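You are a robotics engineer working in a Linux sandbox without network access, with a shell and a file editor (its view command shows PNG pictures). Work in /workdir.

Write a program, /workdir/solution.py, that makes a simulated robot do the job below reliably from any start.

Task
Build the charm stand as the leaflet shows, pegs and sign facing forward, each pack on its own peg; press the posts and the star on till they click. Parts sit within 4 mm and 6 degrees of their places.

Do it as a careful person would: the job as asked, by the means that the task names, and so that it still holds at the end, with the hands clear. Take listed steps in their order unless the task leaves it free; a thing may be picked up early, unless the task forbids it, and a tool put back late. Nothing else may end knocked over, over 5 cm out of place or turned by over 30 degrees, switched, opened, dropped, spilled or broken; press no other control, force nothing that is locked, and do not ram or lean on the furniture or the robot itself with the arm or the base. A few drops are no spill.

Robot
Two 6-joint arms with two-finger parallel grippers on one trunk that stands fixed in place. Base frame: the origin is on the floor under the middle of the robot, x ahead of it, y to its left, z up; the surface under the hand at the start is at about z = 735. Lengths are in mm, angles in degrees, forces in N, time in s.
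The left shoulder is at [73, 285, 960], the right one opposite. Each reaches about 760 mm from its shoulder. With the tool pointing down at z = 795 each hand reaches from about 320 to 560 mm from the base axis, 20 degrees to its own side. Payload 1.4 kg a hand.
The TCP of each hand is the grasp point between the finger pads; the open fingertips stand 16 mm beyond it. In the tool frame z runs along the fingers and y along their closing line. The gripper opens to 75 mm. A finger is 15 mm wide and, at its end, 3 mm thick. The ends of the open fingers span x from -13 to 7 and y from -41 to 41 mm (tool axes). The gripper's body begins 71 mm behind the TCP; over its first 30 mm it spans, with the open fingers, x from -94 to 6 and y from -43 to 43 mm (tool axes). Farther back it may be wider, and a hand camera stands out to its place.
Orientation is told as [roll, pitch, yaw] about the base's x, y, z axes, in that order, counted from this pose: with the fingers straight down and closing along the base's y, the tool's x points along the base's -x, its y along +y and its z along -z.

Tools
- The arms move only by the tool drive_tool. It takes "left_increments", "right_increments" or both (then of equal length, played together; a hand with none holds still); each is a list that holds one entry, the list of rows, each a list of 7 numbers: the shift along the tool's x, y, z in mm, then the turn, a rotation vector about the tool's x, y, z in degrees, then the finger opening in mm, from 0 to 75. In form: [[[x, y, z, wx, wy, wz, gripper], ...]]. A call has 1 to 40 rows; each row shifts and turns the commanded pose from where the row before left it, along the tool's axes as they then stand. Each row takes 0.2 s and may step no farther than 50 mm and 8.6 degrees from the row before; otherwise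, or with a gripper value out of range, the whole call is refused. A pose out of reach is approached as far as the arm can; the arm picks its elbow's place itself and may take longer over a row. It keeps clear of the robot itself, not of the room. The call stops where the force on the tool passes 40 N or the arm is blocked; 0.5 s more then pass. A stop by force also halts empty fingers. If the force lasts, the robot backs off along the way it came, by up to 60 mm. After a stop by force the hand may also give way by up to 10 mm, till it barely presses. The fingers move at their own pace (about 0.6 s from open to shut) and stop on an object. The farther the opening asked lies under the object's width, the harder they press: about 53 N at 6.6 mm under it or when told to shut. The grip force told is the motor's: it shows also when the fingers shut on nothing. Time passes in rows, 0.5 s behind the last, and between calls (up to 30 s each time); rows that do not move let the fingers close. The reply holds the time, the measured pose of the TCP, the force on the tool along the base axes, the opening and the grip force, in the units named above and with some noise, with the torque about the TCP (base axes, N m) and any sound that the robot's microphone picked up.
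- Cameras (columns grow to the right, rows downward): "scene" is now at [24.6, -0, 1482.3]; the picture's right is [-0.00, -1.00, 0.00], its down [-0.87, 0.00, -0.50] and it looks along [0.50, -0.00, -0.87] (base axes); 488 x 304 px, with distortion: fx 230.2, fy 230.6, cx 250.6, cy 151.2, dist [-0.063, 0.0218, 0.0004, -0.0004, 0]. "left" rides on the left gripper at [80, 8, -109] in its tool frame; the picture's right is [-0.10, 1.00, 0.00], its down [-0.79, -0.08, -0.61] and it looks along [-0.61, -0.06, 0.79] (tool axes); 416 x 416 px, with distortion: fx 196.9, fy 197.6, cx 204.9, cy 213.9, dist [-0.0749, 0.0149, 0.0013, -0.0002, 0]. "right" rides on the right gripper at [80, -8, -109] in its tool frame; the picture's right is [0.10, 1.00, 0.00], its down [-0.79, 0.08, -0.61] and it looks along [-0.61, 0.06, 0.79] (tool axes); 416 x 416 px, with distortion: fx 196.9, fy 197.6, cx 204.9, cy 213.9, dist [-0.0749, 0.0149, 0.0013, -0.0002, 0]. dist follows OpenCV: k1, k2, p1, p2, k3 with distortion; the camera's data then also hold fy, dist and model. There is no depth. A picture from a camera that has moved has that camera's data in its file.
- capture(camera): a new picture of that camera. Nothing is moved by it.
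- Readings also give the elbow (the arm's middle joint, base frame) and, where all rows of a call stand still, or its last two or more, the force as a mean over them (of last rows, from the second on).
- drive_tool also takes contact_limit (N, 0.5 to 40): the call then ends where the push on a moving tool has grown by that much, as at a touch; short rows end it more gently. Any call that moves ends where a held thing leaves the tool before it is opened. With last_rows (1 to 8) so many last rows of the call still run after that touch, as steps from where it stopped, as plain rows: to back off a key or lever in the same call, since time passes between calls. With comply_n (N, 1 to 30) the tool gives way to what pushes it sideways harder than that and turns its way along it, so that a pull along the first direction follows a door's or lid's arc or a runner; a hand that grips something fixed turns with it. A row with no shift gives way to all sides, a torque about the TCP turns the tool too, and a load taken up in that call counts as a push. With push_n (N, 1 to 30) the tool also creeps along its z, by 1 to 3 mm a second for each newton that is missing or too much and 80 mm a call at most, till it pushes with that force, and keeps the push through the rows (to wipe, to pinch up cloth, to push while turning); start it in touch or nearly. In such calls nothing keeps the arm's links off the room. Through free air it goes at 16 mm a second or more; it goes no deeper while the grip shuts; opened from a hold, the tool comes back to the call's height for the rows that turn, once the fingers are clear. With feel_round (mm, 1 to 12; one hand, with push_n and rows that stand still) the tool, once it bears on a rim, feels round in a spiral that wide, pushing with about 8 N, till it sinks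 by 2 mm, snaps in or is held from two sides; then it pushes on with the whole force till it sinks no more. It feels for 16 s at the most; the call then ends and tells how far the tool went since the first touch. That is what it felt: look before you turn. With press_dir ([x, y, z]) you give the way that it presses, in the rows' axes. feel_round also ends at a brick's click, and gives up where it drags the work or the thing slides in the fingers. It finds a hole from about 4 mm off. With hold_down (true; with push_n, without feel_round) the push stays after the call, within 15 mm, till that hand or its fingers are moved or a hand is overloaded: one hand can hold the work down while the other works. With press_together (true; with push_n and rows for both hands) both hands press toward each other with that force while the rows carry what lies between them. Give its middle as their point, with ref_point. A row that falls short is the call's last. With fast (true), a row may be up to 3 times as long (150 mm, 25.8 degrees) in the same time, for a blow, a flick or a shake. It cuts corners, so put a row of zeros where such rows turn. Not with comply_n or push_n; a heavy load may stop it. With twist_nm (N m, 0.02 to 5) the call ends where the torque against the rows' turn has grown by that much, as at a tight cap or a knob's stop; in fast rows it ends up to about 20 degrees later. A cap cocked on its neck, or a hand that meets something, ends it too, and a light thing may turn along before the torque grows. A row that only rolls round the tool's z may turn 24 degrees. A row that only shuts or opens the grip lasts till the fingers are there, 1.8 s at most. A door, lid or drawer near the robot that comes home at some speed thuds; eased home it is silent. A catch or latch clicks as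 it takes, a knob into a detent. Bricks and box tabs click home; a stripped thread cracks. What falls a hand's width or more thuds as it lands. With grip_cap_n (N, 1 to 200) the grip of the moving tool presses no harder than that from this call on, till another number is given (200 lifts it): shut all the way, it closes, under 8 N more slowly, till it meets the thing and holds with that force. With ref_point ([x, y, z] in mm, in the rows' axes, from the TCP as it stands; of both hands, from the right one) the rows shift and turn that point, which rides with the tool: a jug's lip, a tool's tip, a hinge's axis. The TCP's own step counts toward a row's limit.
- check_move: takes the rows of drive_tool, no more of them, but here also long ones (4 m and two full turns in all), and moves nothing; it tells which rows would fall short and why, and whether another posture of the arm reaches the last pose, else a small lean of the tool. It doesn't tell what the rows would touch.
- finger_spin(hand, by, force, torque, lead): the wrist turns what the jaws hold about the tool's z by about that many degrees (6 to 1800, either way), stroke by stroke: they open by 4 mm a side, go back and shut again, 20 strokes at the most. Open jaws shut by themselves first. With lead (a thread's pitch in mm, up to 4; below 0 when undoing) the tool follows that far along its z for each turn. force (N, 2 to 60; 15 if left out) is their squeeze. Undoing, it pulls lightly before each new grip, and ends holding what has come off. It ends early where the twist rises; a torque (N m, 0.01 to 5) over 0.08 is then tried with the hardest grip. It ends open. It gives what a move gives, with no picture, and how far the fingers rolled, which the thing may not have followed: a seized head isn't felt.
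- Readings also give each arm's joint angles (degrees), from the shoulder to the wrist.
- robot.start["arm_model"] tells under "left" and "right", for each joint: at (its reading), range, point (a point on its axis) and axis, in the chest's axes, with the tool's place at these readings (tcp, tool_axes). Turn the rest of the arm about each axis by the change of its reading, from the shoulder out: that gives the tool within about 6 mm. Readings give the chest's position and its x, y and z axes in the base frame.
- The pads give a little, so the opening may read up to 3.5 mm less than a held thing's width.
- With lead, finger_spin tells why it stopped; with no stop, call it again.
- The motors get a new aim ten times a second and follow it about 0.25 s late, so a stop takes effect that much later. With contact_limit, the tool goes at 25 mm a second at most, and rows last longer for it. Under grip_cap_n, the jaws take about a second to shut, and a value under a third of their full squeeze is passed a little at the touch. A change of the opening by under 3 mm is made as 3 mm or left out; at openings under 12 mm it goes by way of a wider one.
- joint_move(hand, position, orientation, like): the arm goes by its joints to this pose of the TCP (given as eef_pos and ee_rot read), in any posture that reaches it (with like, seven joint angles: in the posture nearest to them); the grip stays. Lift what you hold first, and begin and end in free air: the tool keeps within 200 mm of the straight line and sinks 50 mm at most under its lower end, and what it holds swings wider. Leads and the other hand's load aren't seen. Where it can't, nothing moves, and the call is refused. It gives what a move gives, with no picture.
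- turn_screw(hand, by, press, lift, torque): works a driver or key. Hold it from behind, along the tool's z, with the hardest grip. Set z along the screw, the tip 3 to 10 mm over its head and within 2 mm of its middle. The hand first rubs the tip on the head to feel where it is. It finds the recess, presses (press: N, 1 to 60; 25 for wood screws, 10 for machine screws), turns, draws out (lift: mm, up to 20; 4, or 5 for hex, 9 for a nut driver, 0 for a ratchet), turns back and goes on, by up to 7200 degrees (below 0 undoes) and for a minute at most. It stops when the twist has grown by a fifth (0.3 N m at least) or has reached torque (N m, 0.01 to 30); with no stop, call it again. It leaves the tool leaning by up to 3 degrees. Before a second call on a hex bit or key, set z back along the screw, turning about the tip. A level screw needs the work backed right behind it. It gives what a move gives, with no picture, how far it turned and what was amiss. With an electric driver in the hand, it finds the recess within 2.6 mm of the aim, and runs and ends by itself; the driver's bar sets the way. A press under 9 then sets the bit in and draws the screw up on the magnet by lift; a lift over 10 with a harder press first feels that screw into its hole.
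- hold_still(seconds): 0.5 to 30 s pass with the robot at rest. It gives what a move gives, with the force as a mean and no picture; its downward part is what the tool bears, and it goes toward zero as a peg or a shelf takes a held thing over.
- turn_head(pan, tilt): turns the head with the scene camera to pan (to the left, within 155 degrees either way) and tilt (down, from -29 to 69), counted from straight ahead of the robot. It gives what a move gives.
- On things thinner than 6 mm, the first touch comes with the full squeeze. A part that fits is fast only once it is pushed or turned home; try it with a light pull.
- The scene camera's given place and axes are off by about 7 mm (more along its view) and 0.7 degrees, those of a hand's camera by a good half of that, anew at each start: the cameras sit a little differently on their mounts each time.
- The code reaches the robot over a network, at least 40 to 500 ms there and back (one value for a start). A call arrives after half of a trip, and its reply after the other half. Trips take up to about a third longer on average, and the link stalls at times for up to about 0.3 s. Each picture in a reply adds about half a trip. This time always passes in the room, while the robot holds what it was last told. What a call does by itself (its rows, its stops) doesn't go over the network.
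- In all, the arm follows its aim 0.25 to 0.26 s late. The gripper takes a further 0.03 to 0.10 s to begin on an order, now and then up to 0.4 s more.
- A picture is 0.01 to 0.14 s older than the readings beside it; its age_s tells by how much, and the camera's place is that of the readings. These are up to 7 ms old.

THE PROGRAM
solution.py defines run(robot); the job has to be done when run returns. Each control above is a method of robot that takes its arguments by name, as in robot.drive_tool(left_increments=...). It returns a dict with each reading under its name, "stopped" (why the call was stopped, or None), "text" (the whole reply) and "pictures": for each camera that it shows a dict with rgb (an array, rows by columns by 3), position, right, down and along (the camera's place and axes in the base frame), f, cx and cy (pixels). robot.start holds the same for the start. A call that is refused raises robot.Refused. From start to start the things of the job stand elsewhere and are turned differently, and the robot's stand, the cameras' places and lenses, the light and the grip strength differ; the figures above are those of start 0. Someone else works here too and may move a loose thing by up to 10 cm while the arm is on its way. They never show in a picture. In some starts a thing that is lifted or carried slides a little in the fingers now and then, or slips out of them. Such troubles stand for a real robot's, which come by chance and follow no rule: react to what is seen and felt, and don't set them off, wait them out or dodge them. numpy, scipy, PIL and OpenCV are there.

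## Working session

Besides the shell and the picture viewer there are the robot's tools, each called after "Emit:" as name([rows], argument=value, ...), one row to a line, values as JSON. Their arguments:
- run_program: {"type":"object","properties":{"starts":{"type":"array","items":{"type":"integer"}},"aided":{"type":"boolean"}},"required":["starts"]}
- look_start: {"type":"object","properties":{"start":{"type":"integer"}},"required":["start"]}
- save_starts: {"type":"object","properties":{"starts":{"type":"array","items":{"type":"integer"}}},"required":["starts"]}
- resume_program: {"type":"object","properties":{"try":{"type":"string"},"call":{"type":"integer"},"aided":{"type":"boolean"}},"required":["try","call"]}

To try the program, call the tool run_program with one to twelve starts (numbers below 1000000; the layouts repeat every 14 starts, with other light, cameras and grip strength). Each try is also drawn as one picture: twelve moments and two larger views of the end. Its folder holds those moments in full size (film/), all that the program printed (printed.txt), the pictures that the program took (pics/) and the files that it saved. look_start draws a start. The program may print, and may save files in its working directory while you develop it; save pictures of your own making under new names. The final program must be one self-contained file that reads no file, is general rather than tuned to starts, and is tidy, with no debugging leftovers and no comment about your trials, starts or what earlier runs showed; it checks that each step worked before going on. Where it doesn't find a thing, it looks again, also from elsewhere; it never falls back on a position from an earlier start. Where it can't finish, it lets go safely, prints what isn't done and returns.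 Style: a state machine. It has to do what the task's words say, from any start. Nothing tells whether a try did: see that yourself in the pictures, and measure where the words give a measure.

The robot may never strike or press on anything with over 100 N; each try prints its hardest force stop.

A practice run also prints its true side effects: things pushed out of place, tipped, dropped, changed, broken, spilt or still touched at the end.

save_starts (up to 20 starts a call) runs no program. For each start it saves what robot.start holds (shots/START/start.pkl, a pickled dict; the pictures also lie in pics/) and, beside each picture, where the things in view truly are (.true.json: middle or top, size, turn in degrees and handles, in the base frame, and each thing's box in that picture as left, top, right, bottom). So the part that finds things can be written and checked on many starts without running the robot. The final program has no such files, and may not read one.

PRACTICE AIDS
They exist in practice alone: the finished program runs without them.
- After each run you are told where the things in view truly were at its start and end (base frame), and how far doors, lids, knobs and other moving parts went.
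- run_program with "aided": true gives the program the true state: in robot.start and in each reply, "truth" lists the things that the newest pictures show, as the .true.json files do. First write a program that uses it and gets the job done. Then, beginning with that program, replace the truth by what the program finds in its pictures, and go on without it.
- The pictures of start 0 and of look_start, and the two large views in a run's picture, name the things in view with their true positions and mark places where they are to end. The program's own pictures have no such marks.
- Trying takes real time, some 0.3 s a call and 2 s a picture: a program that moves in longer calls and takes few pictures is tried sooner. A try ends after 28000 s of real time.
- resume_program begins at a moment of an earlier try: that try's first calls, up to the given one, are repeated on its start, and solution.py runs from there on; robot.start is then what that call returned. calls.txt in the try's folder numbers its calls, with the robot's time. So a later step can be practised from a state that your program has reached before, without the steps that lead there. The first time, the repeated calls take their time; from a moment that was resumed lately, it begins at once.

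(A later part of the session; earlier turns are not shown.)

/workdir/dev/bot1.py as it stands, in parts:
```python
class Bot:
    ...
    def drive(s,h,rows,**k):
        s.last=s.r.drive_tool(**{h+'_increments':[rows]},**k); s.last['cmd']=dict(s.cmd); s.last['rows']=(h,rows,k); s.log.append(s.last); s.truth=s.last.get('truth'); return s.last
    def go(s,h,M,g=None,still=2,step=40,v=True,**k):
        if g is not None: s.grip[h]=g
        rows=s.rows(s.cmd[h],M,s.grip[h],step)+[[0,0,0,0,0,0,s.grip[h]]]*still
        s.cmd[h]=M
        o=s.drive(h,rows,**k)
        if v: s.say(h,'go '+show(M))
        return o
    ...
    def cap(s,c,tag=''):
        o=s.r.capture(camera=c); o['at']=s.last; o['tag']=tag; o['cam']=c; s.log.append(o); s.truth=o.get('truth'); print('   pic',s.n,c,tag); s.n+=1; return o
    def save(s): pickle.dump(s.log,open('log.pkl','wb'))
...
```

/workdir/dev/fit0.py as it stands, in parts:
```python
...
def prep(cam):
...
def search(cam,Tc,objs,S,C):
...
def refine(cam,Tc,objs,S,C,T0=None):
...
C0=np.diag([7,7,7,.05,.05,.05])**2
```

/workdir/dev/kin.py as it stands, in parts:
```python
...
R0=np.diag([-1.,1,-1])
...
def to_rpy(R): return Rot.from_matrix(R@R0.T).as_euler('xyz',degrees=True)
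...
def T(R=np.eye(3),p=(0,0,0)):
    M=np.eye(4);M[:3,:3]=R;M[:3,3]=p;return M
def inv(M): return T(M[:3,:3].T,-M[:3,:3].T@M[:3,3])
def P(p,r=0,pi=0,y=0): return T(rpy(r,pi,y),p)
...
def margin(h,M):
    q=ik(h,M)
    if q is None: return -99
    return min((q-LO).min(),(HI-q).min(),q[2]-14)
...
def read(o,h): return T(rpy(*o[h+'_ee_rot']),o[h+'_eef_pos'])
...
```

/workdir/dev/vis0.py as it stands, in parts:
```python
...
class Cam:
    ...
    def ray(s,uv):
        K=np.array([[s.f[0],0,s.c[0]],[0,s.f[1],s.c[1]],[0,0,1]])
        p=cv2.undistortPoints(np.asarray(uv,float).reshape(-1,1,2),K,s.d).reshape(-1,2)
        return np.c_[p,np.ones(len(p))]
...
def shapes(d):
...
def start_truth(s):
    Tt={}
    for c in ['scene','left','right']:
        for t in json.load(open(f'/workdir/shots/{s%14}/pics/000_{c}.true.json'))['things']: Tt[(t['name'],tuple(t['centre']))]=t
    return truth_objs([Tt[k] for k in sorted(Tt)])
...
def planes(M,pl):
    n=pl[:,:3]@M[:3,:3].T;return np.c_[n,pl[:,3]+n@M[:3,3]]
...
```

View /workdir/tmp/a.png

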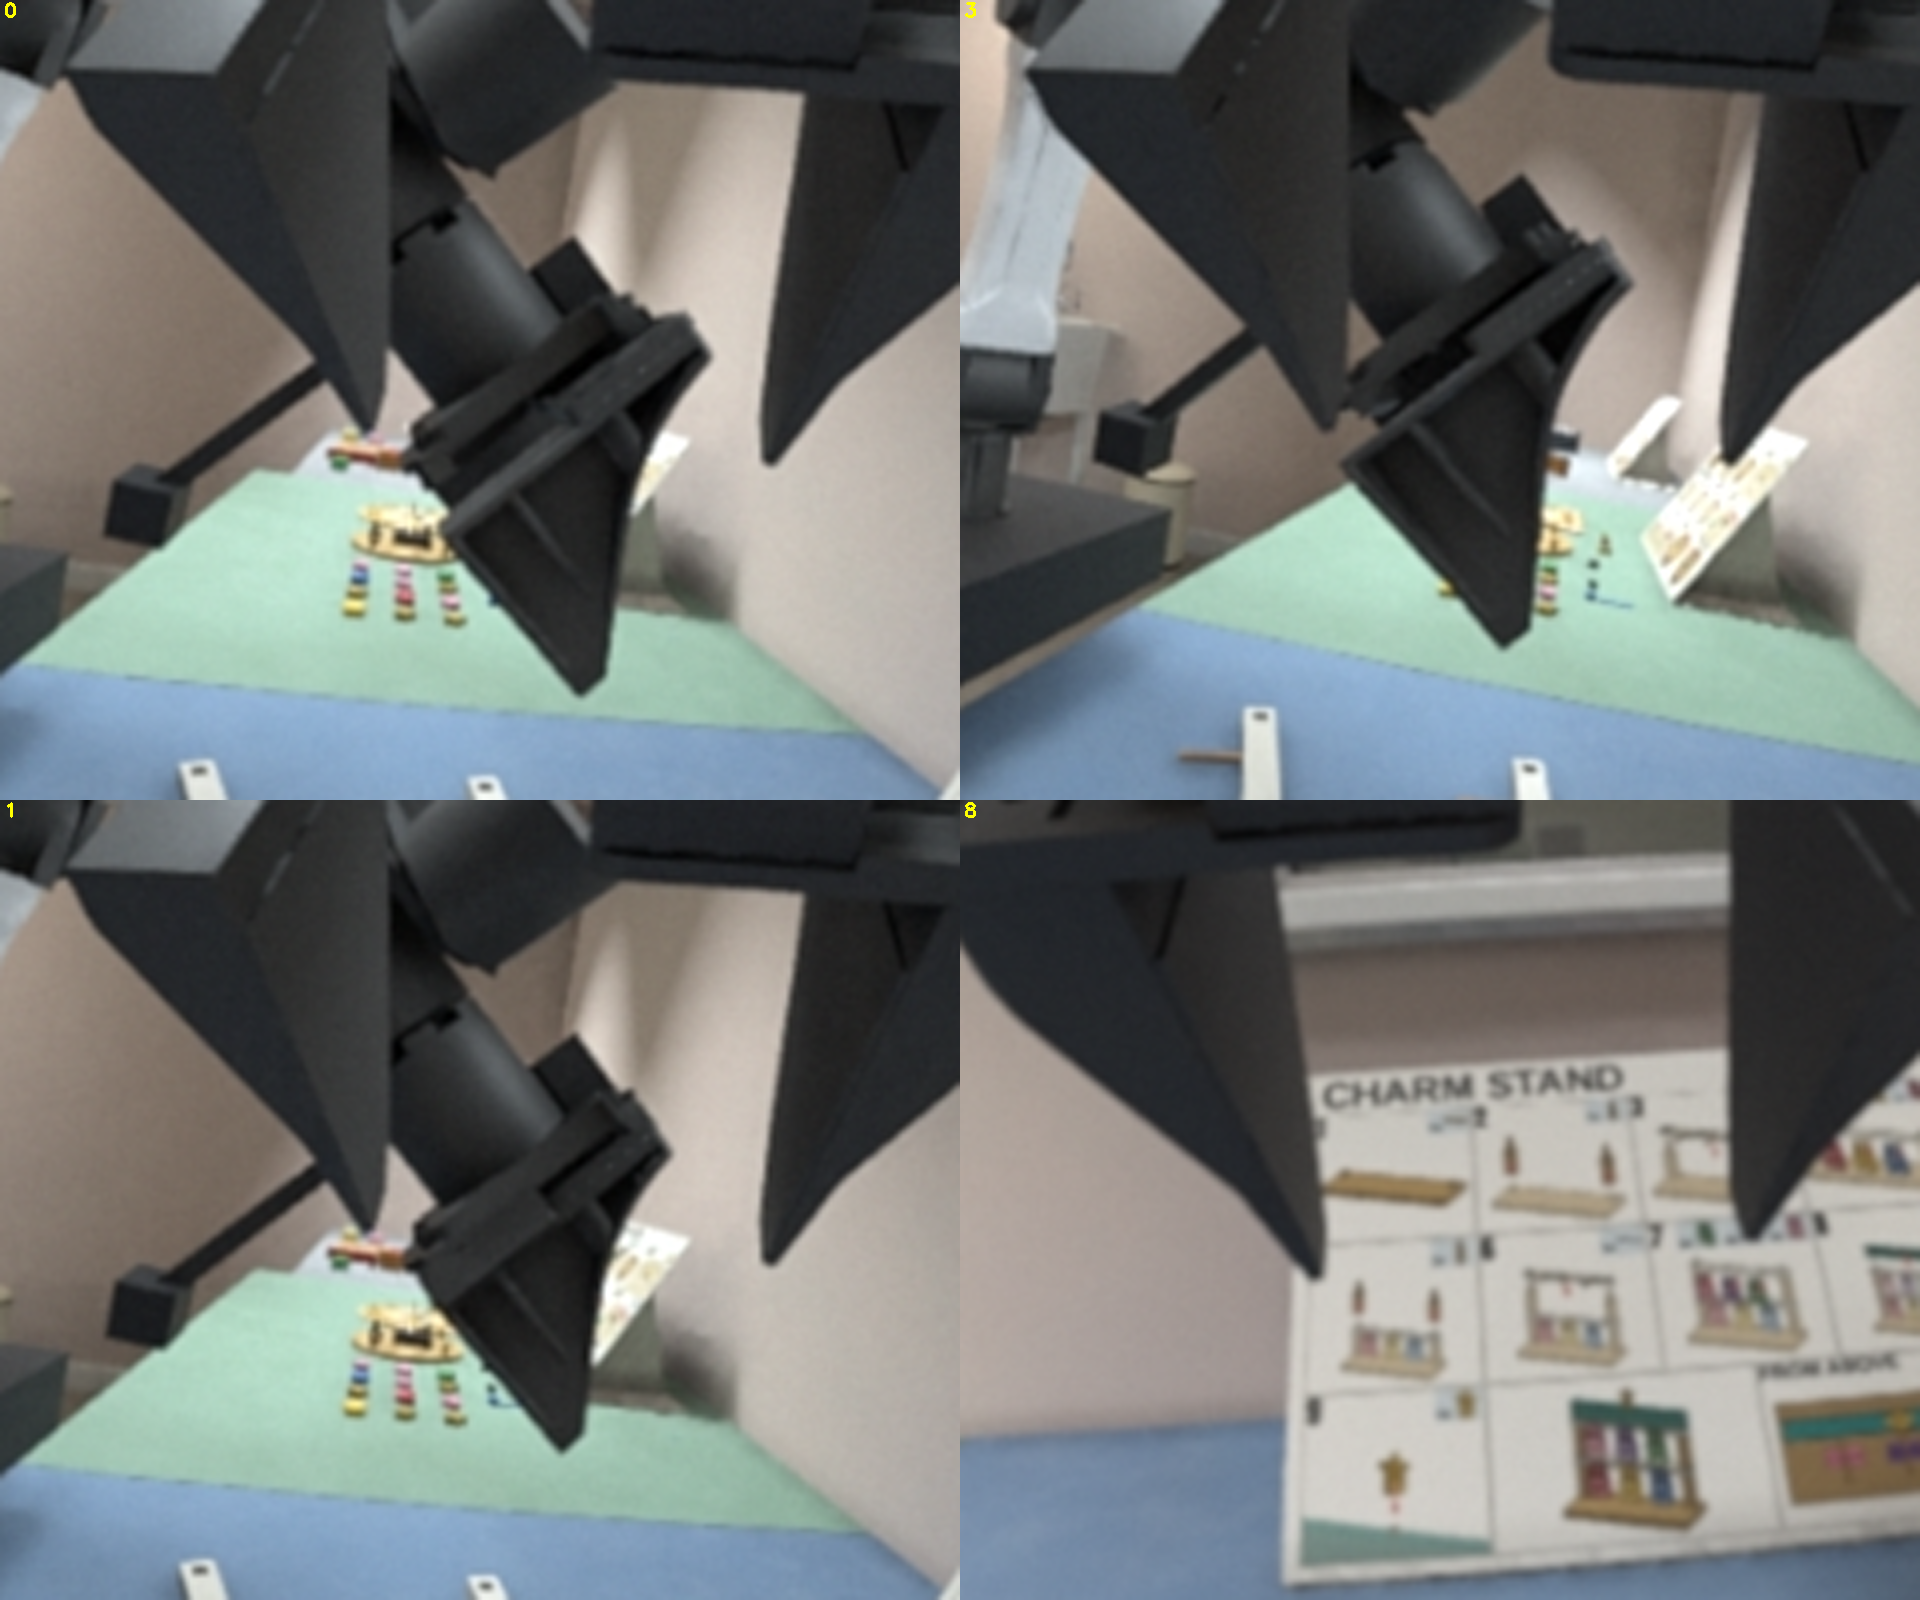

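```bash
cd /workdir; cat dev/kin.py dev/bot1.py > solution.py; cat >> solution.py <<'E'
def run(robot):
    import sys;sys.stdout=open('out.txt','w')
    b=Bot(robot)
    b.go('left',P([230,480,960],0,0,0),v=False)
    h='right'
    b.go(h,P([330,-100,900],0,-30,0),0,v=False)
    for z in [765,755,750,745,740,735,730,725,735,745,765]:
        b.go(h,P([335,-100,z],0,-30,0),0,still=3); print('       T',b.last[h+'_ft_torque'])
    b.go(h,P([335,-100,780],0,-30,0),0,still=3)
    b.go(h,P([335,-100,730],0,-30,0),0,still=0,step=3,contact_limit=4); print(b.last['text'])
    for i in range(2):
        o=b.drive(h,[[0,0,0,0,0,0,0]]*3);print(o[h+'_eef_pos'],o[h+'_ee_rot'],o[h+'_mean force'])
    R=read(o,h)[:3,:3]
    o=b.drive(h,[[0,0,0,0,0,0,0]]*10,push_n=15,press_dir=list(R.T@[0,0,-1]));print(o['text'][:0],[ (k,v) for k,v in o.items() if k.startswith('right') or k=='stopped'],o['text'].split('\n')[-3:])
    for i in range(2):
        o=b.drive(h,[[0,0,0,0,0,0,0]]*3);print(o[h+'_eef_pos'],o[h+'_ee_rot'],o[h+'_mean force'])
    b.cmd[h]=read(o,h)
    b.go(h,P([335,-100,800],0,-30,0),0,still=3)
    b.go(h,P([335,-100,762],0,-30,0),0,still=3)
    for x in [355,365,370,375,380,385,390]:
        b.go(h,P([x,-100,762],0,-30,0),0,still=3)
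    b.go(h,P([335,-100,800],0,-30,0),0,still=3);b.cap('scene')
    b.save();sys.stdout.flush()
E
```

```text
(no output)
```

Emit:
run_program(starts=[0])

```text
start 0: the program ran to its end; ended at 54 s after 31 calls; force stops 2, the hardest at 57 N; side effects: none; picture: runs/007_start0/film.png
truly, at the start (base frame, mm): peg rail middle [325.0, 214.0, 742.0], turned -68.0 degrees; red bear pack middle [459.0, -271.0, 768.0], turned -91.0 degrees; yellow bear pack middle [305.0, -247.0, 768.0], turned -98.0 degrees; blue bear pack middle [512.0, -401.0, 768.0], turned -89.0 degrees; peg rail middle [497.0, 219.0, 742.0], turned -83.0 degrees; pink heart pack middle [346.0, -306.0, 768.0], turned -122.0 degrees; purple heart pack middle [409.0, -320.0, 768.0], turned -82.0 degrees; green heart pack middle [283.0, -402.0, 768.0], turned -86.0 degrees; header sign middle [626.0, 154.0, 757.0], turned -98.0 degrees; square post middle [616.0, -239.0, 782.0], turned -112.0 degrees; square post middle [550.0, -289.0, 782.0], turned -54.0 degrees; square post middle [683.0, -296.0, 782.0], turned -125.0 degrees; square post middle [593.0, -505.0, 782.0], turned -97.0 degrees; star topper middle [552.0, -218.0, 754.0], turned -63.0 degrees; stand foot middle [433.0, -100.0, 751.0], turned -90.0 degrees
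truly, at the end (base frame, mm): peg rail middle [325.0, 214.0, 742.0], turned -68.0 degrees; red bear pack middle [459.0, -271.0, 768.0], turned -91.0 degrees; yellow bear pack middle [305.0, -247.0, 768.0], turned -98.0 degrees; blue bear pack middle [512.0, -401.0, 768.0], turned -89.0 degrees; peg rail middle [497.0, 219.0, 742.0], turned -83.0 degrees; pink heart pack middle [346.0, -306.0, 768.0], turned -122.0 degrees; purple heart pack middle [409.0, -320.0, 768.0], turned -82.0 degrees; green heart pack middle [283.0, -402.0, 768.0], turned -86.0 degrees; header sign middle [626.0, 154.0, 757.0], turned -98.0 degrees; square post middle [616.0, -239.0, 782.0], turned -112.0 degrees; square post middle [550.0, -289.0, 782.0], turned -54.0 degrees; square post middle [683.0, -296.0, 782.0], turned -125.0 degrees; square post middle [593.0, -505.0, 782.0], turned -97.0 degrees; star topper middle [552.0, -218.0, 754.0], turned -63.0 degrees; stand foot middle [433.0, -100.0, 751.0], turned -90.0 degrees
```

```bash
cd /workdir; cat runs/007_start0/out.txt | sed 's/  */ /g' | grep -v '^left\|^chest'
```

```text
 8.0 r go [ 335. -100. 765.] [ 0. -30. 0.] err [-2.1 -1.2 0.2] dq [-0. -0.4 0.5 0. -0.2 0.2] F [0.18, 0.44, 0.72] w 0.0 41.0 
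 T [0.01, 0.02, -0.04]
 9.5 r go [ 335. -100. 755.] [ 0. -30. 0.] err [-1.6 -0.5 0.5] dq [ 0.1 -0.2 0.3 0.2 -0.1 0.2] F [-0.16, 0.18, 1.18] w 0.0 41.0 
 T [-0.03, 0.03, -0.01]
 11.1 r go [ 335. -100. 750.] [ 0. -30. 0.] err [-1.8 0.1 -0.6] dq [ 0.2 -0.1 0.2 0.1 -0.1 0.2] F [-0.06, 0.04, 1.05] w 0.0 40.5 
 T [0.01, 0.03, -0.03]
 12.6 r go [ 335. -100. 745.] [ 0. -30. 0.] err [-1.9 -0.2 0. ] dq [ 0.1 -0.2 0.2 0.1 -0.1 0.2] F [-0.06, 0.01, 0.92] w 0.0 41.2 
 T [0.02, 0.02, -0.02]
 14.2 r go [ 335. -100. 740.] [ 0. -30. 0.] err [-2.2 -1.4 1.7] dq [ 0.1 -0.5 0.2 0.7 -0.1 0. ] F [-5.87, -1.95, 15.21] w 0.0 41.0 
 T [0.03, 0.04, -0.06]
 15.8 r go [ 335. -100. 735.] [ 0. -30. 0.] err [-3.3 -2.4 4.1] dq [ 0.3 -1.2 0.3 1.6 0.3 -0.3] F [-12.24, -4.47, 31.64] w 0.0 40.9 
 T [0.06, 0.08, -0.07]
 16.9 r go [ 335. -100. 730.] [ 0. -30. 0.] err [-1.9 -0.5 11.3] dq [ 0.4 -2.6 0.1 2.7 0.3 -0.8] F [-16.66, -5.26, 39.77] w 0.0 0.1 stopped in row 3 (right hand): the force on the tool passed its limit at 57 N (the readings are from after the stop); the commanded pose is now the measured one 
 T [-0.01, 0.01, -0.06]
 18.5 r go [ 335. -100. 725.] [ 0. -30. 0.] err [-3.7 -2. 13.2] dq [ 0.5 -3.2 0. 3.8 0.5 -0.8] F [-12.79, -4.18, 32.56] w 0.2 0.5 
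 T [0.04, -0.02, -0.07]
 20.0 r go [ 335. -100. 735.] [ 0. -30. 0.] err [-1.6 -0.3 7.6] dq [ 0.4 -1.7 0.1 1.8 0.3 -0.7] F [-1.14, 0.42, 1.93] w 0.0 0.0 
 T [0.0, -0.02, 0.01]
 21.6 r go [ 335. -100. 745.] [ 0. -30. 0.] err [-3.8 -2.3 6.7] dq [ 0.3 -1.7 0. 2.5 0.3 -0.7] F [0.17, 0.07, -1.23] w 0.0 0.0 
 T [0.02, 0.0, 0.02]
 23.1 r go [ 335. -100. 765.] [ 0. -30. 0.] err [-4.3 -1.7 6.2] dq [ 0.5 -1.5 -0. 2.3 0.2 -0.6] F [0.11, -0.07, -1.35] w 0.0 0.1 
 T [0.01, 0.0, 0.01]
 24.7 r go [ 335. -100. 780.] [ 0. -30. 0.] err [-3.1 -1.3 6.6] dq [ 0.4 -1.3 -0.4 2.6 0.2 -0.6] F [0.3, -0.33, -1.25] w 0.0 0.0 
 29.0 r go [ 335. -100. 730.] [ 0. -30. 0.] err [-6. -4.4 13.1] dq [ 0.4 -3.3 0. 4.8 0.3 -0.5] F [-2.2, 0.2, 5.5] w 0.0 0.1 stopped in row 17 (right hand): the force on the tool changed by as much as was asked; the commanded pose now lies on the row's line, as far along as the tool got 
time: 29.0
right_eef_pos: [329.0, -104.4, 743.1]
right_ee_rot: [-1.7, -29.0, 1.5]
right_wrist_force: [-2.2, 0.2, 5.5]
right_ft_torque: [0.0, -0.05, -0.04]
right_gripper_width: 0.0
right_grip_force: 0.1
right_joint angles: [41.4, 27.7, 0.0, 134.6, -4.3, 109.5, 36.5]
right_elbow: [167.1, -206.0, 1194.2]
right joints allow a turn about the tool's z of: [80.0, -160.0]
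head pan, tilt: [0.0, 60.1]
stops so far: 1, the hardest at 57 N
stopped in row 17 (right hand): the force on the tool changed by as much as was asked; the commanded pose now lies on the row's line, as far along as the tool got
[328.8, -104.3, 743.0] [-1.7, -29.0, 1.5] [-1.97, -0.12, 4.84]
[328.8, -104.3, 743.0] [-1.7, -29.0, 1.5] [-1.81, -0.03, 5.1]
 [('stopped', 'stopped in row 10 (right hand): the force on the tool passed its limit at 44 N (the readings are from after the stop); the commanded pose is now the measured one'), ('right_eef_pos', [329.4, -104.8, 742.6]), ('right_ee_rot', [-2.4, -29.6, 2.1]), ('right_wrist_force', [-2.9, 0.4, 7.1]), ('right_mean force', [-6.04, -2.11, 15.7]), ('right_ft_torque', [0.04, -0.07, -0.04]), ('right_gripper_width', 0.0), ('right_grip_force', 0.1), ('right_joint angles', [41.7, 27.9, 0.0, 134.7, -4.8, 110.3, 36.2]), ('right_elbow', [167.1, -205.0, 1193.3]), ("right joints allow a turn about the tool's z of", [80.0, -160.0])] ['head pan, tilt: [0.0, 60.1]', 'stops so far: 2, the hardest at 57 N', 'stopped in row 10 (right hand): the force on the tool passed its limit at 44 N (the readings are from after the stop); the commanded pose is now the measured one']
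[328.5, -104.8, 743.4] [-2.4, -29.6, 2.2] [0.84, 0.85, -1.14]
[328.4, -104.9, 743.4] [-2.5, -29.6, 2.2] [1.21, 0.66, -1.4]
 39.1 r go [ 335. -100. 800.] [ 0. -30. 0.] err [-0.2 -2.4 0.4] dq [-0.3 -0.2 0.1 0.3 -0.2 -0.4] F [0.21, 0.0, -1.0] w 0.0 0.2 
 40.7 r go [ 335. -100. 762.] [ 0. -30. 0.] err [-1.3 -4.1 3.7] dq [-0.5 -1. 0.1 1.5 -0.3 -0.4] F [-0.49, 0.02, 0.6] w 0.0 0.1 
 42.2 r go [ 355. -100. 762.] [ 0. -30. 0.] err [-3. -4.2 1.9] dq [-0.4 -0.9 0.5 1.1 -0.1 0.5] F [-1.08, -0.68, 0.59] w 0.0 0.1 
 43.8 r go [ 365. -100. 762.] [ 0. -30. 0.] err [-1.6 -2.8 1.9] dq [-0.3 -0.6 0.2 0.8 -0.1 0.5] F [-1.01, -0.4, 0.75] w 0.0 0.0 
 45.3 r go [ 370. -100. 762.] [ 0. -30. 0.] err [-1.9 -2.2 1.1] dq [-0.1 -0.5 0.3 0.6 0.2 0.6] F [-1.63, -0.55, 0.92] w 0.0 0.2 
 46.9 r go [ 375. -100. 762.] [ 0. -30. 0.] err [-0.5 -1. 2.5] dq [-0. -0.6 0.2 0.3 0.2 0.7] F [-1.66, -0.91, 0.88] w 0.0 0.0 
 48.4 r go [ 380. -100. 762.] [ 0. -30. 0.] err [ 0. -1.7 1.6] dq [-0.2 -0.5 0.3 0.1 0.1 0.6] F [-1.53, -0.9, 0.82] w 0.0 0.1 
 50.0 r go [ 385. -100. 762.] [ 0. -30. 0.] err [-0.2 -1.7 1.3] dq [-0.1 -0.4 0.4 -0.1 0.2 0.7] F [-1.65, -1.05, 0.76] w 0.0 0.0 
 51.5 r go [ 390. -100. 762.] [ 0. -30. 0.] err [ 0. -1.1 0.8] dq [-0.1 -0.3 0.4 -0.2 0.2 0.7] F [-1.49, -0.73, 0.83] w 0.0 0.1 
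 53.3 r go [ 335. -100. 800.] [ 0. -30. 0.] err [-1. 1.6 -1.4] dq [-0. 0.2 0.1 -0.3 -0.7 0. ] F [0.9, 0.86, -0.58] w 0.0 0.1 
 pic 0 scene 
```

```bash
cd /workdir
cat > tmp/t.py <<'E'
import sys;sys.path.insert(0,'dev')
from vis0 import *
for s in range(14):
    objs=start_truth(s);f=[o for o in objs if o[0]=='foot'];F=f[0][1] if f else T(p=(433,0,735))
    for k,M,n in objs:
        if k not in('rail','sign'): continue
        res=[]
        for off in [-99,-66,-33,0,33,66,99]:
            if k=='rail' and off in(-66,0,66): continue
            best=(-99,0,0)
            for yaw in(-90,90):
                for pit in range(-50,61,10):
                    G=P([0,off,18 if k=='rail' else 28],0,-pit,yaw)
                    pk=min(margin('left',M@G),margin('left',T(p=(0,0,40))@M@G))
                    pl=min(margin('left',F@T(p=(22,0,z))@G) for z in ([84,125,164,205] if k=='rail' else [178,205]))
                    best=max(best,(int(min(pk,pl)),yaw,pit))
            res.append('%d:%s'%(off,best if best[0]>0 else '--'))
        print(s,k,M[:2,3].round(),int(to_rpy(M[:3,:3]@R0)[2]),' '.join(res).replace(', ',','))
E
python3 tmp/t.py
```

```text
0 sign [626. 154.] -7 -99:-- -66:-- -33:-- 0:-- 33:-- 66:-- 99:--
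0 rail [344. 222.] 22 -99:(29,-90,60) -33:(28,-90,50) 33:(28,-90,40) 99:(30,-90,40)
0 rail [518. 222.] 7 -99:(30,-90,60) -33:(34,-90,50) 33:(30,-90,40) 99:(21,-90,40)
1 sign [585.  72.] 2 -99:(27,-90,60) -66:(33,-90,60) -33:(32,-90,60) 0:(30,-90,60) 33:(33,-90,50) 66:(33,-90,50) 99:(28,-90,60)
1 rail [318. 208.] 21 -99:(23,-90,60) -33:(21,-90,50) 33:(22,-90,40) 99:(23,-90,40)
1 rail [539. 190.] 0 -99:(29,-90,60) -33:(34,-90,50) 33:(28,-90,40) 99:(19,-90,30)
2 sign [577. 267.] 6 -99:(36,-90,50) -66:(31,-90,50) -33:(26,-90,50) 0:(21,-90,40) 33:(18,-90,30) 66:(15,-90,30) 99:(11,-90,20)
2 rail [372. 300.] -16 -99:(13,-90,40) -33:(7,-90,30) 33:(5,90,-40) 99:(14,90,-30)
2 rail [519. 294.] -3 -99:(24,-90,50) -33:(18,-90,40) 33:(14,-90,30) 99:(12,90,-20)
3 sign [605. 211.] 6 -99:(27,-90,60) -66:(27,-90,60) -33:(25,-90,60) 0:(18,-90,60) 33:(10,-90,50) 66:-- 99:--
3 rail [320. 257.] -13 -99:(22,-90,50) -33:(16,-90,30) 33:(9,-90,20) 99:(16,90,-40)
3 rail [470. 279.] -7 -99:(21,-90,40) -33:(16,-90,30) 33:(10,-90,30) 99:(12,90,-20)
4 sign [595. 239.] -3 -99:-- -66:-- -33:-- 0:-- 33:-- 66:-- 99:--
4 rail [418. 340.] -6 -99:(17,-90,40) -33:(11,-90,30) 33:(7,-90,20) 99:(14,90,-30)
4 rail [528. 326.] -6 -99:(20,-90,40) -33:(15,-90,30) 33:(9,-90,20) 99:(6,90,0)
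5 sign [644. 207.] -3 -99:-- -66:-- -33:-- 0:-- 33:-- 66:-- 99:--
5 rail [384. 249.] -29 -99:-- -33:-- 33:(1,90,-30) 99:(9,90,-30)
5 rail [567. 229.] -3 -99:(19,-90,60) -33:(18,-90,50) 33:(11,-90,40) 99:(3,-90,30)
6 sign [593. 216.] 5 -99:(29,-90,60) -66:(28,-90,60) -33:(28,-90,60) 0:(22,-90,60) 33:(17,-90,40) 66:(13,-90,30) 99:(10,-90,20)
6 rail [307. 191.] 11 -99:(28,-90,50) -33:(27,-90,40) 33:(27,-90,60) 99:(21,-90,40)
6 rail [420. 323.] -1 -99:(21,-90,40) -33:(16,-90,30) 33:(9,-90,30) 99:(14,90,-30)
7 sign [673. 298.] -24 -99:-- -66:-- -33:-- 0:-- 33:-- 66:-- 99:--
7 rail [436. 378.] -29 -99:-- -33:(5,90,-30) 33:(11,90,-20) 99:(5,90,-10)
7 rail [577. 366.] 0 -99:(2,-90,50) -33:-- 33:-- 99:--
8 sign [634. 202.] -5 -99:-- -66:-- -33:-- 0:-- 33:-- 66:-- 99:--
8 rail [369. 183.] -1 -99:(19,-90,60) -33:(28,-90,60) 33:(22,-90,50) 99:(13,-90,40)
8 rail [540. 269.] 14 -99:(19,-90,60) -33:(28,-90,60) 33:(30,-90,50) 99:(20,-90,40)
9 sign [620. 282.] -4 -99:-- -66:-- -33:-- 0:-- 33:-- 66:-- 99:--
9 rail [369. 274.] -35 -99:-- -33:-- 33:(5,90,-40) 99:(12,90,-20)
9 rail [552. 293.] -5 -99:(21,-90,50) -33:(16,-90,30) 33:(11,-90,30) 99:(7,-90,20)
10 sign [598. 110.] -4 -99:-- -66:-- -33:-- 0:-- 33:-- 66:-- 99:--
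10 rail [348. 189.] 0 -99:(30,-90,60) -33:(34,-90,50) 33:(29,-90,40) 99:(19,-90,30)
10 rail [504. 202.] 3 -99:(30,-90,60) -33:(34,-90,50) 33:(30,-90,40) 99:(19,-90,40)
11 sign [578. 135.] 2 -99:(27,-90,60) -66:(30,-90,60) -33:(30,-90,50) 0:(35,-90,50) 33:(30,-90,50) 66:(25,-90,50) 99:(20,-90,40)
11 rail [310. 161.] -30 -99:(15,-90,60) -33:(5,-90,50) 33:-- 99:(2,-90,20)
11 rail [503. 244.] -14 -99:(9,-90,60) -33:(5,-90,50) 33:(2,-90,40) 99:(2,-90,20)
12 sign [654. 190.] 29 -99:(5,-90,60) -66:(31,-90,60) -33:(41,-90,60) 0:(39,-90,60) 33:(44,-90,50) 66:(44,-90,50) 99:(43,-90,50)
12 rail [419. 230.] 5 -99:(30,-90,60) -33:(34,-90,50) 33:(26,-90,40) 99:(19,-90,30)
12 rail [547. 212.] 1 -99:(29,-90,60) -33:(33,-90,50) 33:(26,-90,40) 99:(19,-90,30)
13 sign [657. 323.] 11 -99:-- -66:-- -33:-- 0:-- 33:-- 66:-- 99:--
13 rail [368. 201.] -1 -99:(30,-90,60) -33:(34,-90,50) 33:(20,-90,40) 99:(18,90,-50)
13 rail [516. 312.] -1 -99:(17,-90,60) -33:(11,-90,50) 33:(8,-90,40) 99:(12,90,-20)
```

Emit:
save_starts(starts=[14,15,16,17,18,19,20,21,22,23,24,25,26,27,28,29,30,31,32,33])

```text
shots/14: start.pkl, pics/000_scene.true.json, pics/000_right.true.json, pics/000_left.true.json
shots/15: start.pkl, pics/000_scene.true.json, pics/000_right.true.json, pics/000_left.true.json
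shots/16: start.pkl, pics/000_scene.true.json, pics/000_right.true.json, pics/000_left.true.json
shots/17: start.pkl, pics/000_scene.true.json, pics/000_right.true.json, pics/000_left.true.json
shots/18: start.pkl, pics/000_scene.true.json, pics/000_right.true.json, pics/000_left.true.json
shots/19: start.pkl, pics/000_scene.true.json, pics/000_right.true.json, pics/000_left.true.json
shots/20: start.pkl, pics/000_scene.true.json, pics/000_right.true.json, pics/000_left.true.json
shots/21: start.pkl, pics/000_scene.true.json, pics/000_right.true.json, pics/000_left.true.json
shots/22: start.pkl, pics/000_scene.true.json, pics/000_right.true.json, pics/000_left.true.json
shots/23: start.pkl, pics/000_scene.true.json, pics/000_right.true.json, pics/000_left.true.json
shots/24: start.pkl, pics/000_scene.true.json, pics/000_right.true.json, pics/000_left.true.json
shots/25: start.pkl, pics/000_scene.true.json, pics/000_right.true.json, pics/000_left.true.json
shots/26: start.pkl, pics/000_scene.true.json, pics/000_right.true.json, pics/000_left.true.json
shots/27: start.pkl, pics/000_scene.true.json, pics/000_right.true.json, pics/000_left.true.json
shots/28: start.pkl, pics/000_scene.true.json, pics/000_right.true.json, pics/000_left.true.json
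shots/29: start.pkl, pics/000_scene.true.json, pics/000_right.true.json, pics/000_left.true.json
shots/30: start.pkl, pics/000_scene.true.json, pics/000_right.true.json, pics/000_left.true.json
shots/31: start.pkl, pics/000_scene.true.json, pics/000_right.true.json, pics/000_left.true.json
shots/32: start.pkl, pics/000_scene.true.json, pics/000_right.true.json, pics/000_left.true.json
shots/33: start.pkl, pics/000_scene.true.json, pics/000_right.true.json, pics/000_left.true.json
```

```bash
cd /workdir
cat > tmp/t.py <<'E'
import sys;sys.path.insert(0,'dev')
from fit0 import *
S=shapes(D);out=[]
def ids(c,Tc,objs):
    v,u=np.mgrid[:c.h,:c.w];r=c.ray(np.c_[u.ravel(),v.ravel()]);best=np.full(len(r),1e9);lab=np.full(len(r),-1)
    for j,(o,M,*_) in enumerate(objs):
        for k,pl in enumerate(S[o].solids):
            pl=planes(inv(Tc)@M,pl);den=r@pl[:,:3].T;t=pl[:,3]/den
            tin=np.where(den<0,t,0).max(1);tout=np.where(den>0,t,1e9).min(1);m=(tin<tout)&(tin<best)&(tin>0);best[m]=tin[m];lab[m]=j*10+k
    d=r@Tc[:3,:3].T;X=Tc[:3,3]+d*((735-Tc[2,3])/d[:,2])[:,None]
    m=(lab<0)&(d[:,2]<0)&(X[:,0]>260)&(X[:,0]<620)&(abs(X[:,1])<400);lab[m]=990
    return lab.reshape(c.h,c.w)
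for s in range(34):
    st=pickle.load(open(f'shots/{s}/start.pkl','rb'));objs=start_truth(s)
    if s%14==4: objs.append(['foot',T(p=(433,0,735)),'stand foot'])
    for cn,p in st['pictures'].items():
        c=Cam(p);prep(c);Tc,v=search(c,c.T,objs,S,C0 if cn!='scene' else np.diag([7,7,10,.015,.015,.015])**2);Tc,C,rms,fr=refine(c,Tc,objs,S,C0)
        lab=ids(c,Tc,objs);lab[c.block]=-1
        out.append((s,cn,v,c.rgb,lab,[o[2] for o in objs],Tc))
pickle.dump(out,open('tmp/col.pkl','wb'))
E
time python3 tmp/t.py
cat > tmp/t2.py <<'E'
import pickle,numpy as np,cv2
out=pickle.load(open('tmp/col.pkl','rb'));names=['red','yellow','blue','pink','purple','green','header','square','stand','star','peg'];im=np.zeros((900,1800,3),np.uint8)
col=dict(red=(0,0,255),yellow=(0,255,255),blue=(255,80,0),pink=(200,130,255),purple=(200,0,130),green=(0,200,0),header=(200,200,0),square=(60,120,190),stand=(120,180,230),star=(0,160,160),peg=(255,255,255),mat=(128,128,128))
for s,cn,v,rgb,lab,nm,Tc in out:
    if v<.6 or (lab==990).sum()<3000: continue
    g=np.log(rgb.astype(float)+10);ch=np.stack([g[...,0]-g[...,1],g[...,2]-g[...,1]],-1);mat=np.median(ch[lab==990],0)
    if cn=='scene': print(s,np.median(rgb[lab==990],0).astype(int),end='; ')
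    for j,n in list(enumerate(nm))+[(99,'mat')]:
        n=n.split()[0];m=(lab==j*10+1) if n in names[:6] else (lab==j*10)
        m=cv2.erode(m.astype(np.uint8),np.ones((2,2)))>0
        if m.sum()<8: continue
        a=np.median(ch[m],0)-mat
        cv2.circle(im,(int(300+a[0]*280)+(0 if cn=='scene' else 900),int(250-a[1]*300)),3,col[n],-1)
for x in(0,900):
    for k in np.arange(-1,2.1,.5): cv2.line(im,(int(300+k*280)+x,0),(int(300+k*280)+x,900),(50,50,50));cv2.line(im,(x,int(250+k*300)),(x+900,int(250+k*300)),(50,50,50))
cv2.imwrite('tmp/a.png',im)
E
python3 tmp/t2.py
```

```text
0 [101 119 137]; 1 [142 155 167]; 2 [125 141 161]; 4 [127 142 169]; 5 [157 186 217]; 6 [106 115 130]; 7 [126 149 177]; 8 [ 99 113 127]; 9 [170 176 190]; 10 [151 167 181]; 11 [117 123 137]; 12 [127 145 164]; 14 [145 156 158]; 15 [126 141 163]; 16 [103 113 120]; 17 [115 133 149]; 18 [109 128 148]; 20 [136 148 157]; 23 [135 151 169]; 24 [164 183 204]; 25 [164 186 211]; 27 [125 136 158]; 28 [ 99 110 122]; 29 [171 185 187]; 30 [114 129 142]; 31 [157 179 206]; 32 [119 132 143]; 
real	3m48.923s
user	6m35.382s
sys	0m12.060s
```

View /workdir/tmp/a.png

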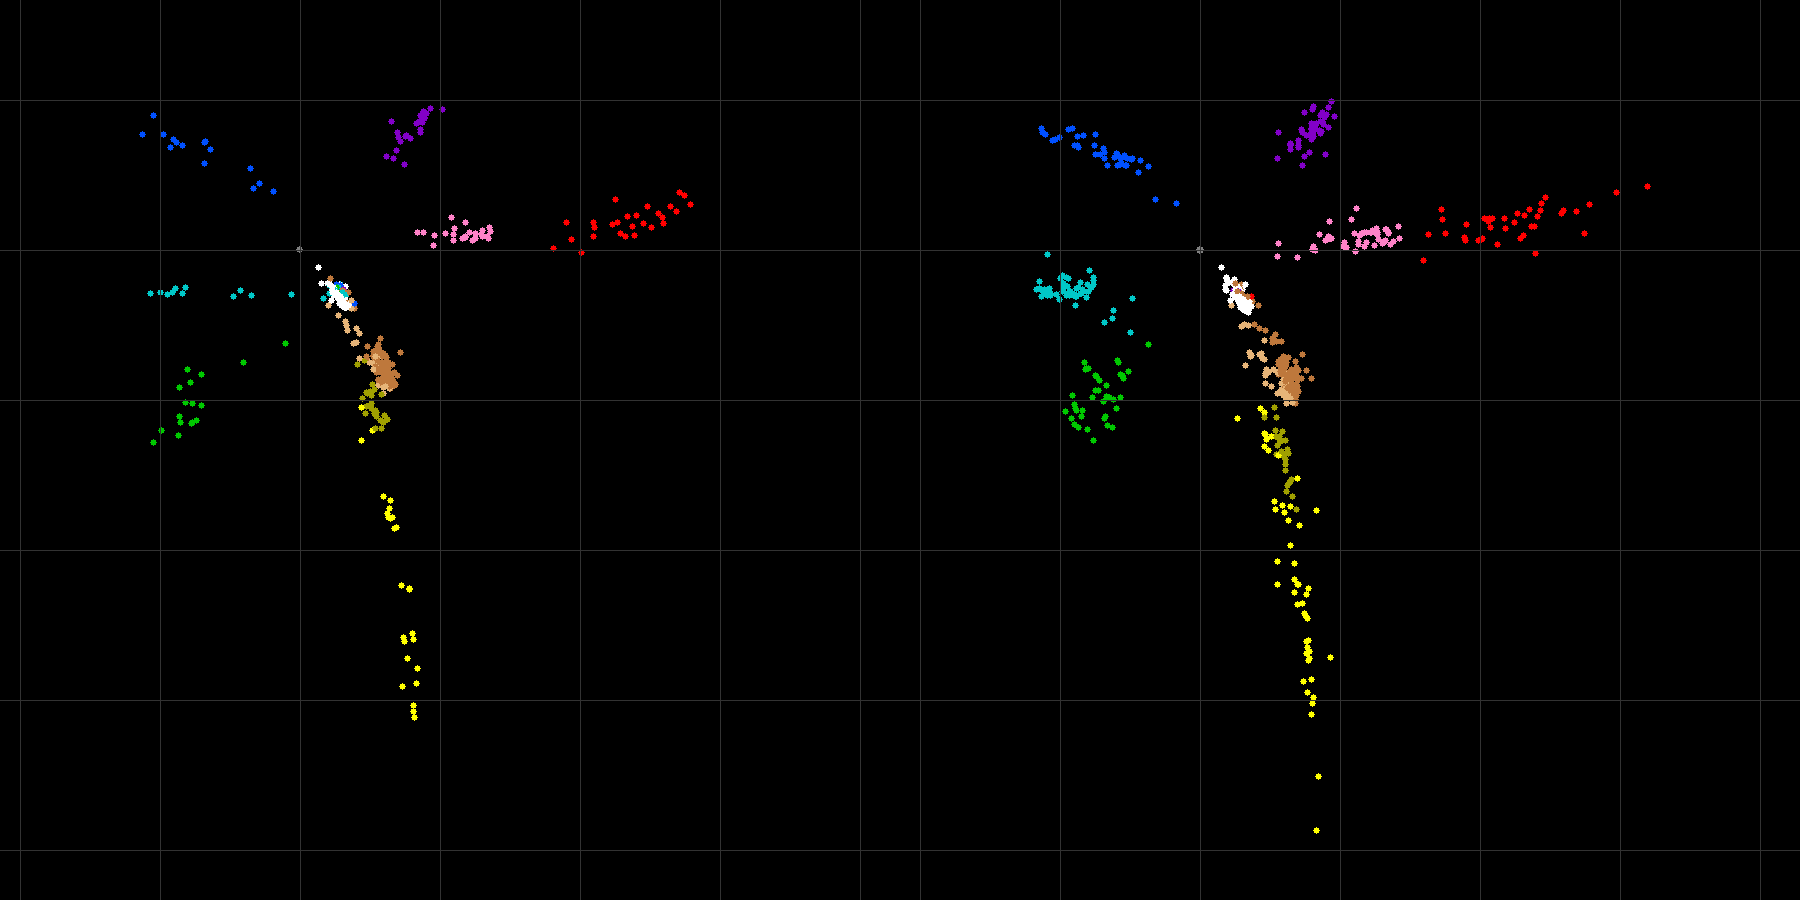

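```bash
cd /workdir; ls; ls dev runs; wc -l dev/*.py
```

```text
dev
pics
runs
shots
solution.py
start0
tmp
dev:
ba0.py
base0.py
bot1.py
errfit.py
fit0.py
kin.py
kin0.py
sheet.py
up.py
vis0.py

runs:
002_start1
003_start0
004_start0
005_start0
005_start13
005_start3
006_start0
007_start0
   31 dev/ba0.py
   26 dev/base0.py
   28 dev/bot1.py
   49 dev/errfit.py
   63 dev/fit0.py
   46 dev/kin.py
   24 dev/kin0.py
   13 dev/sheet.py
    7 dev/up.py
  117 dev/vis0.py
  404 total
```

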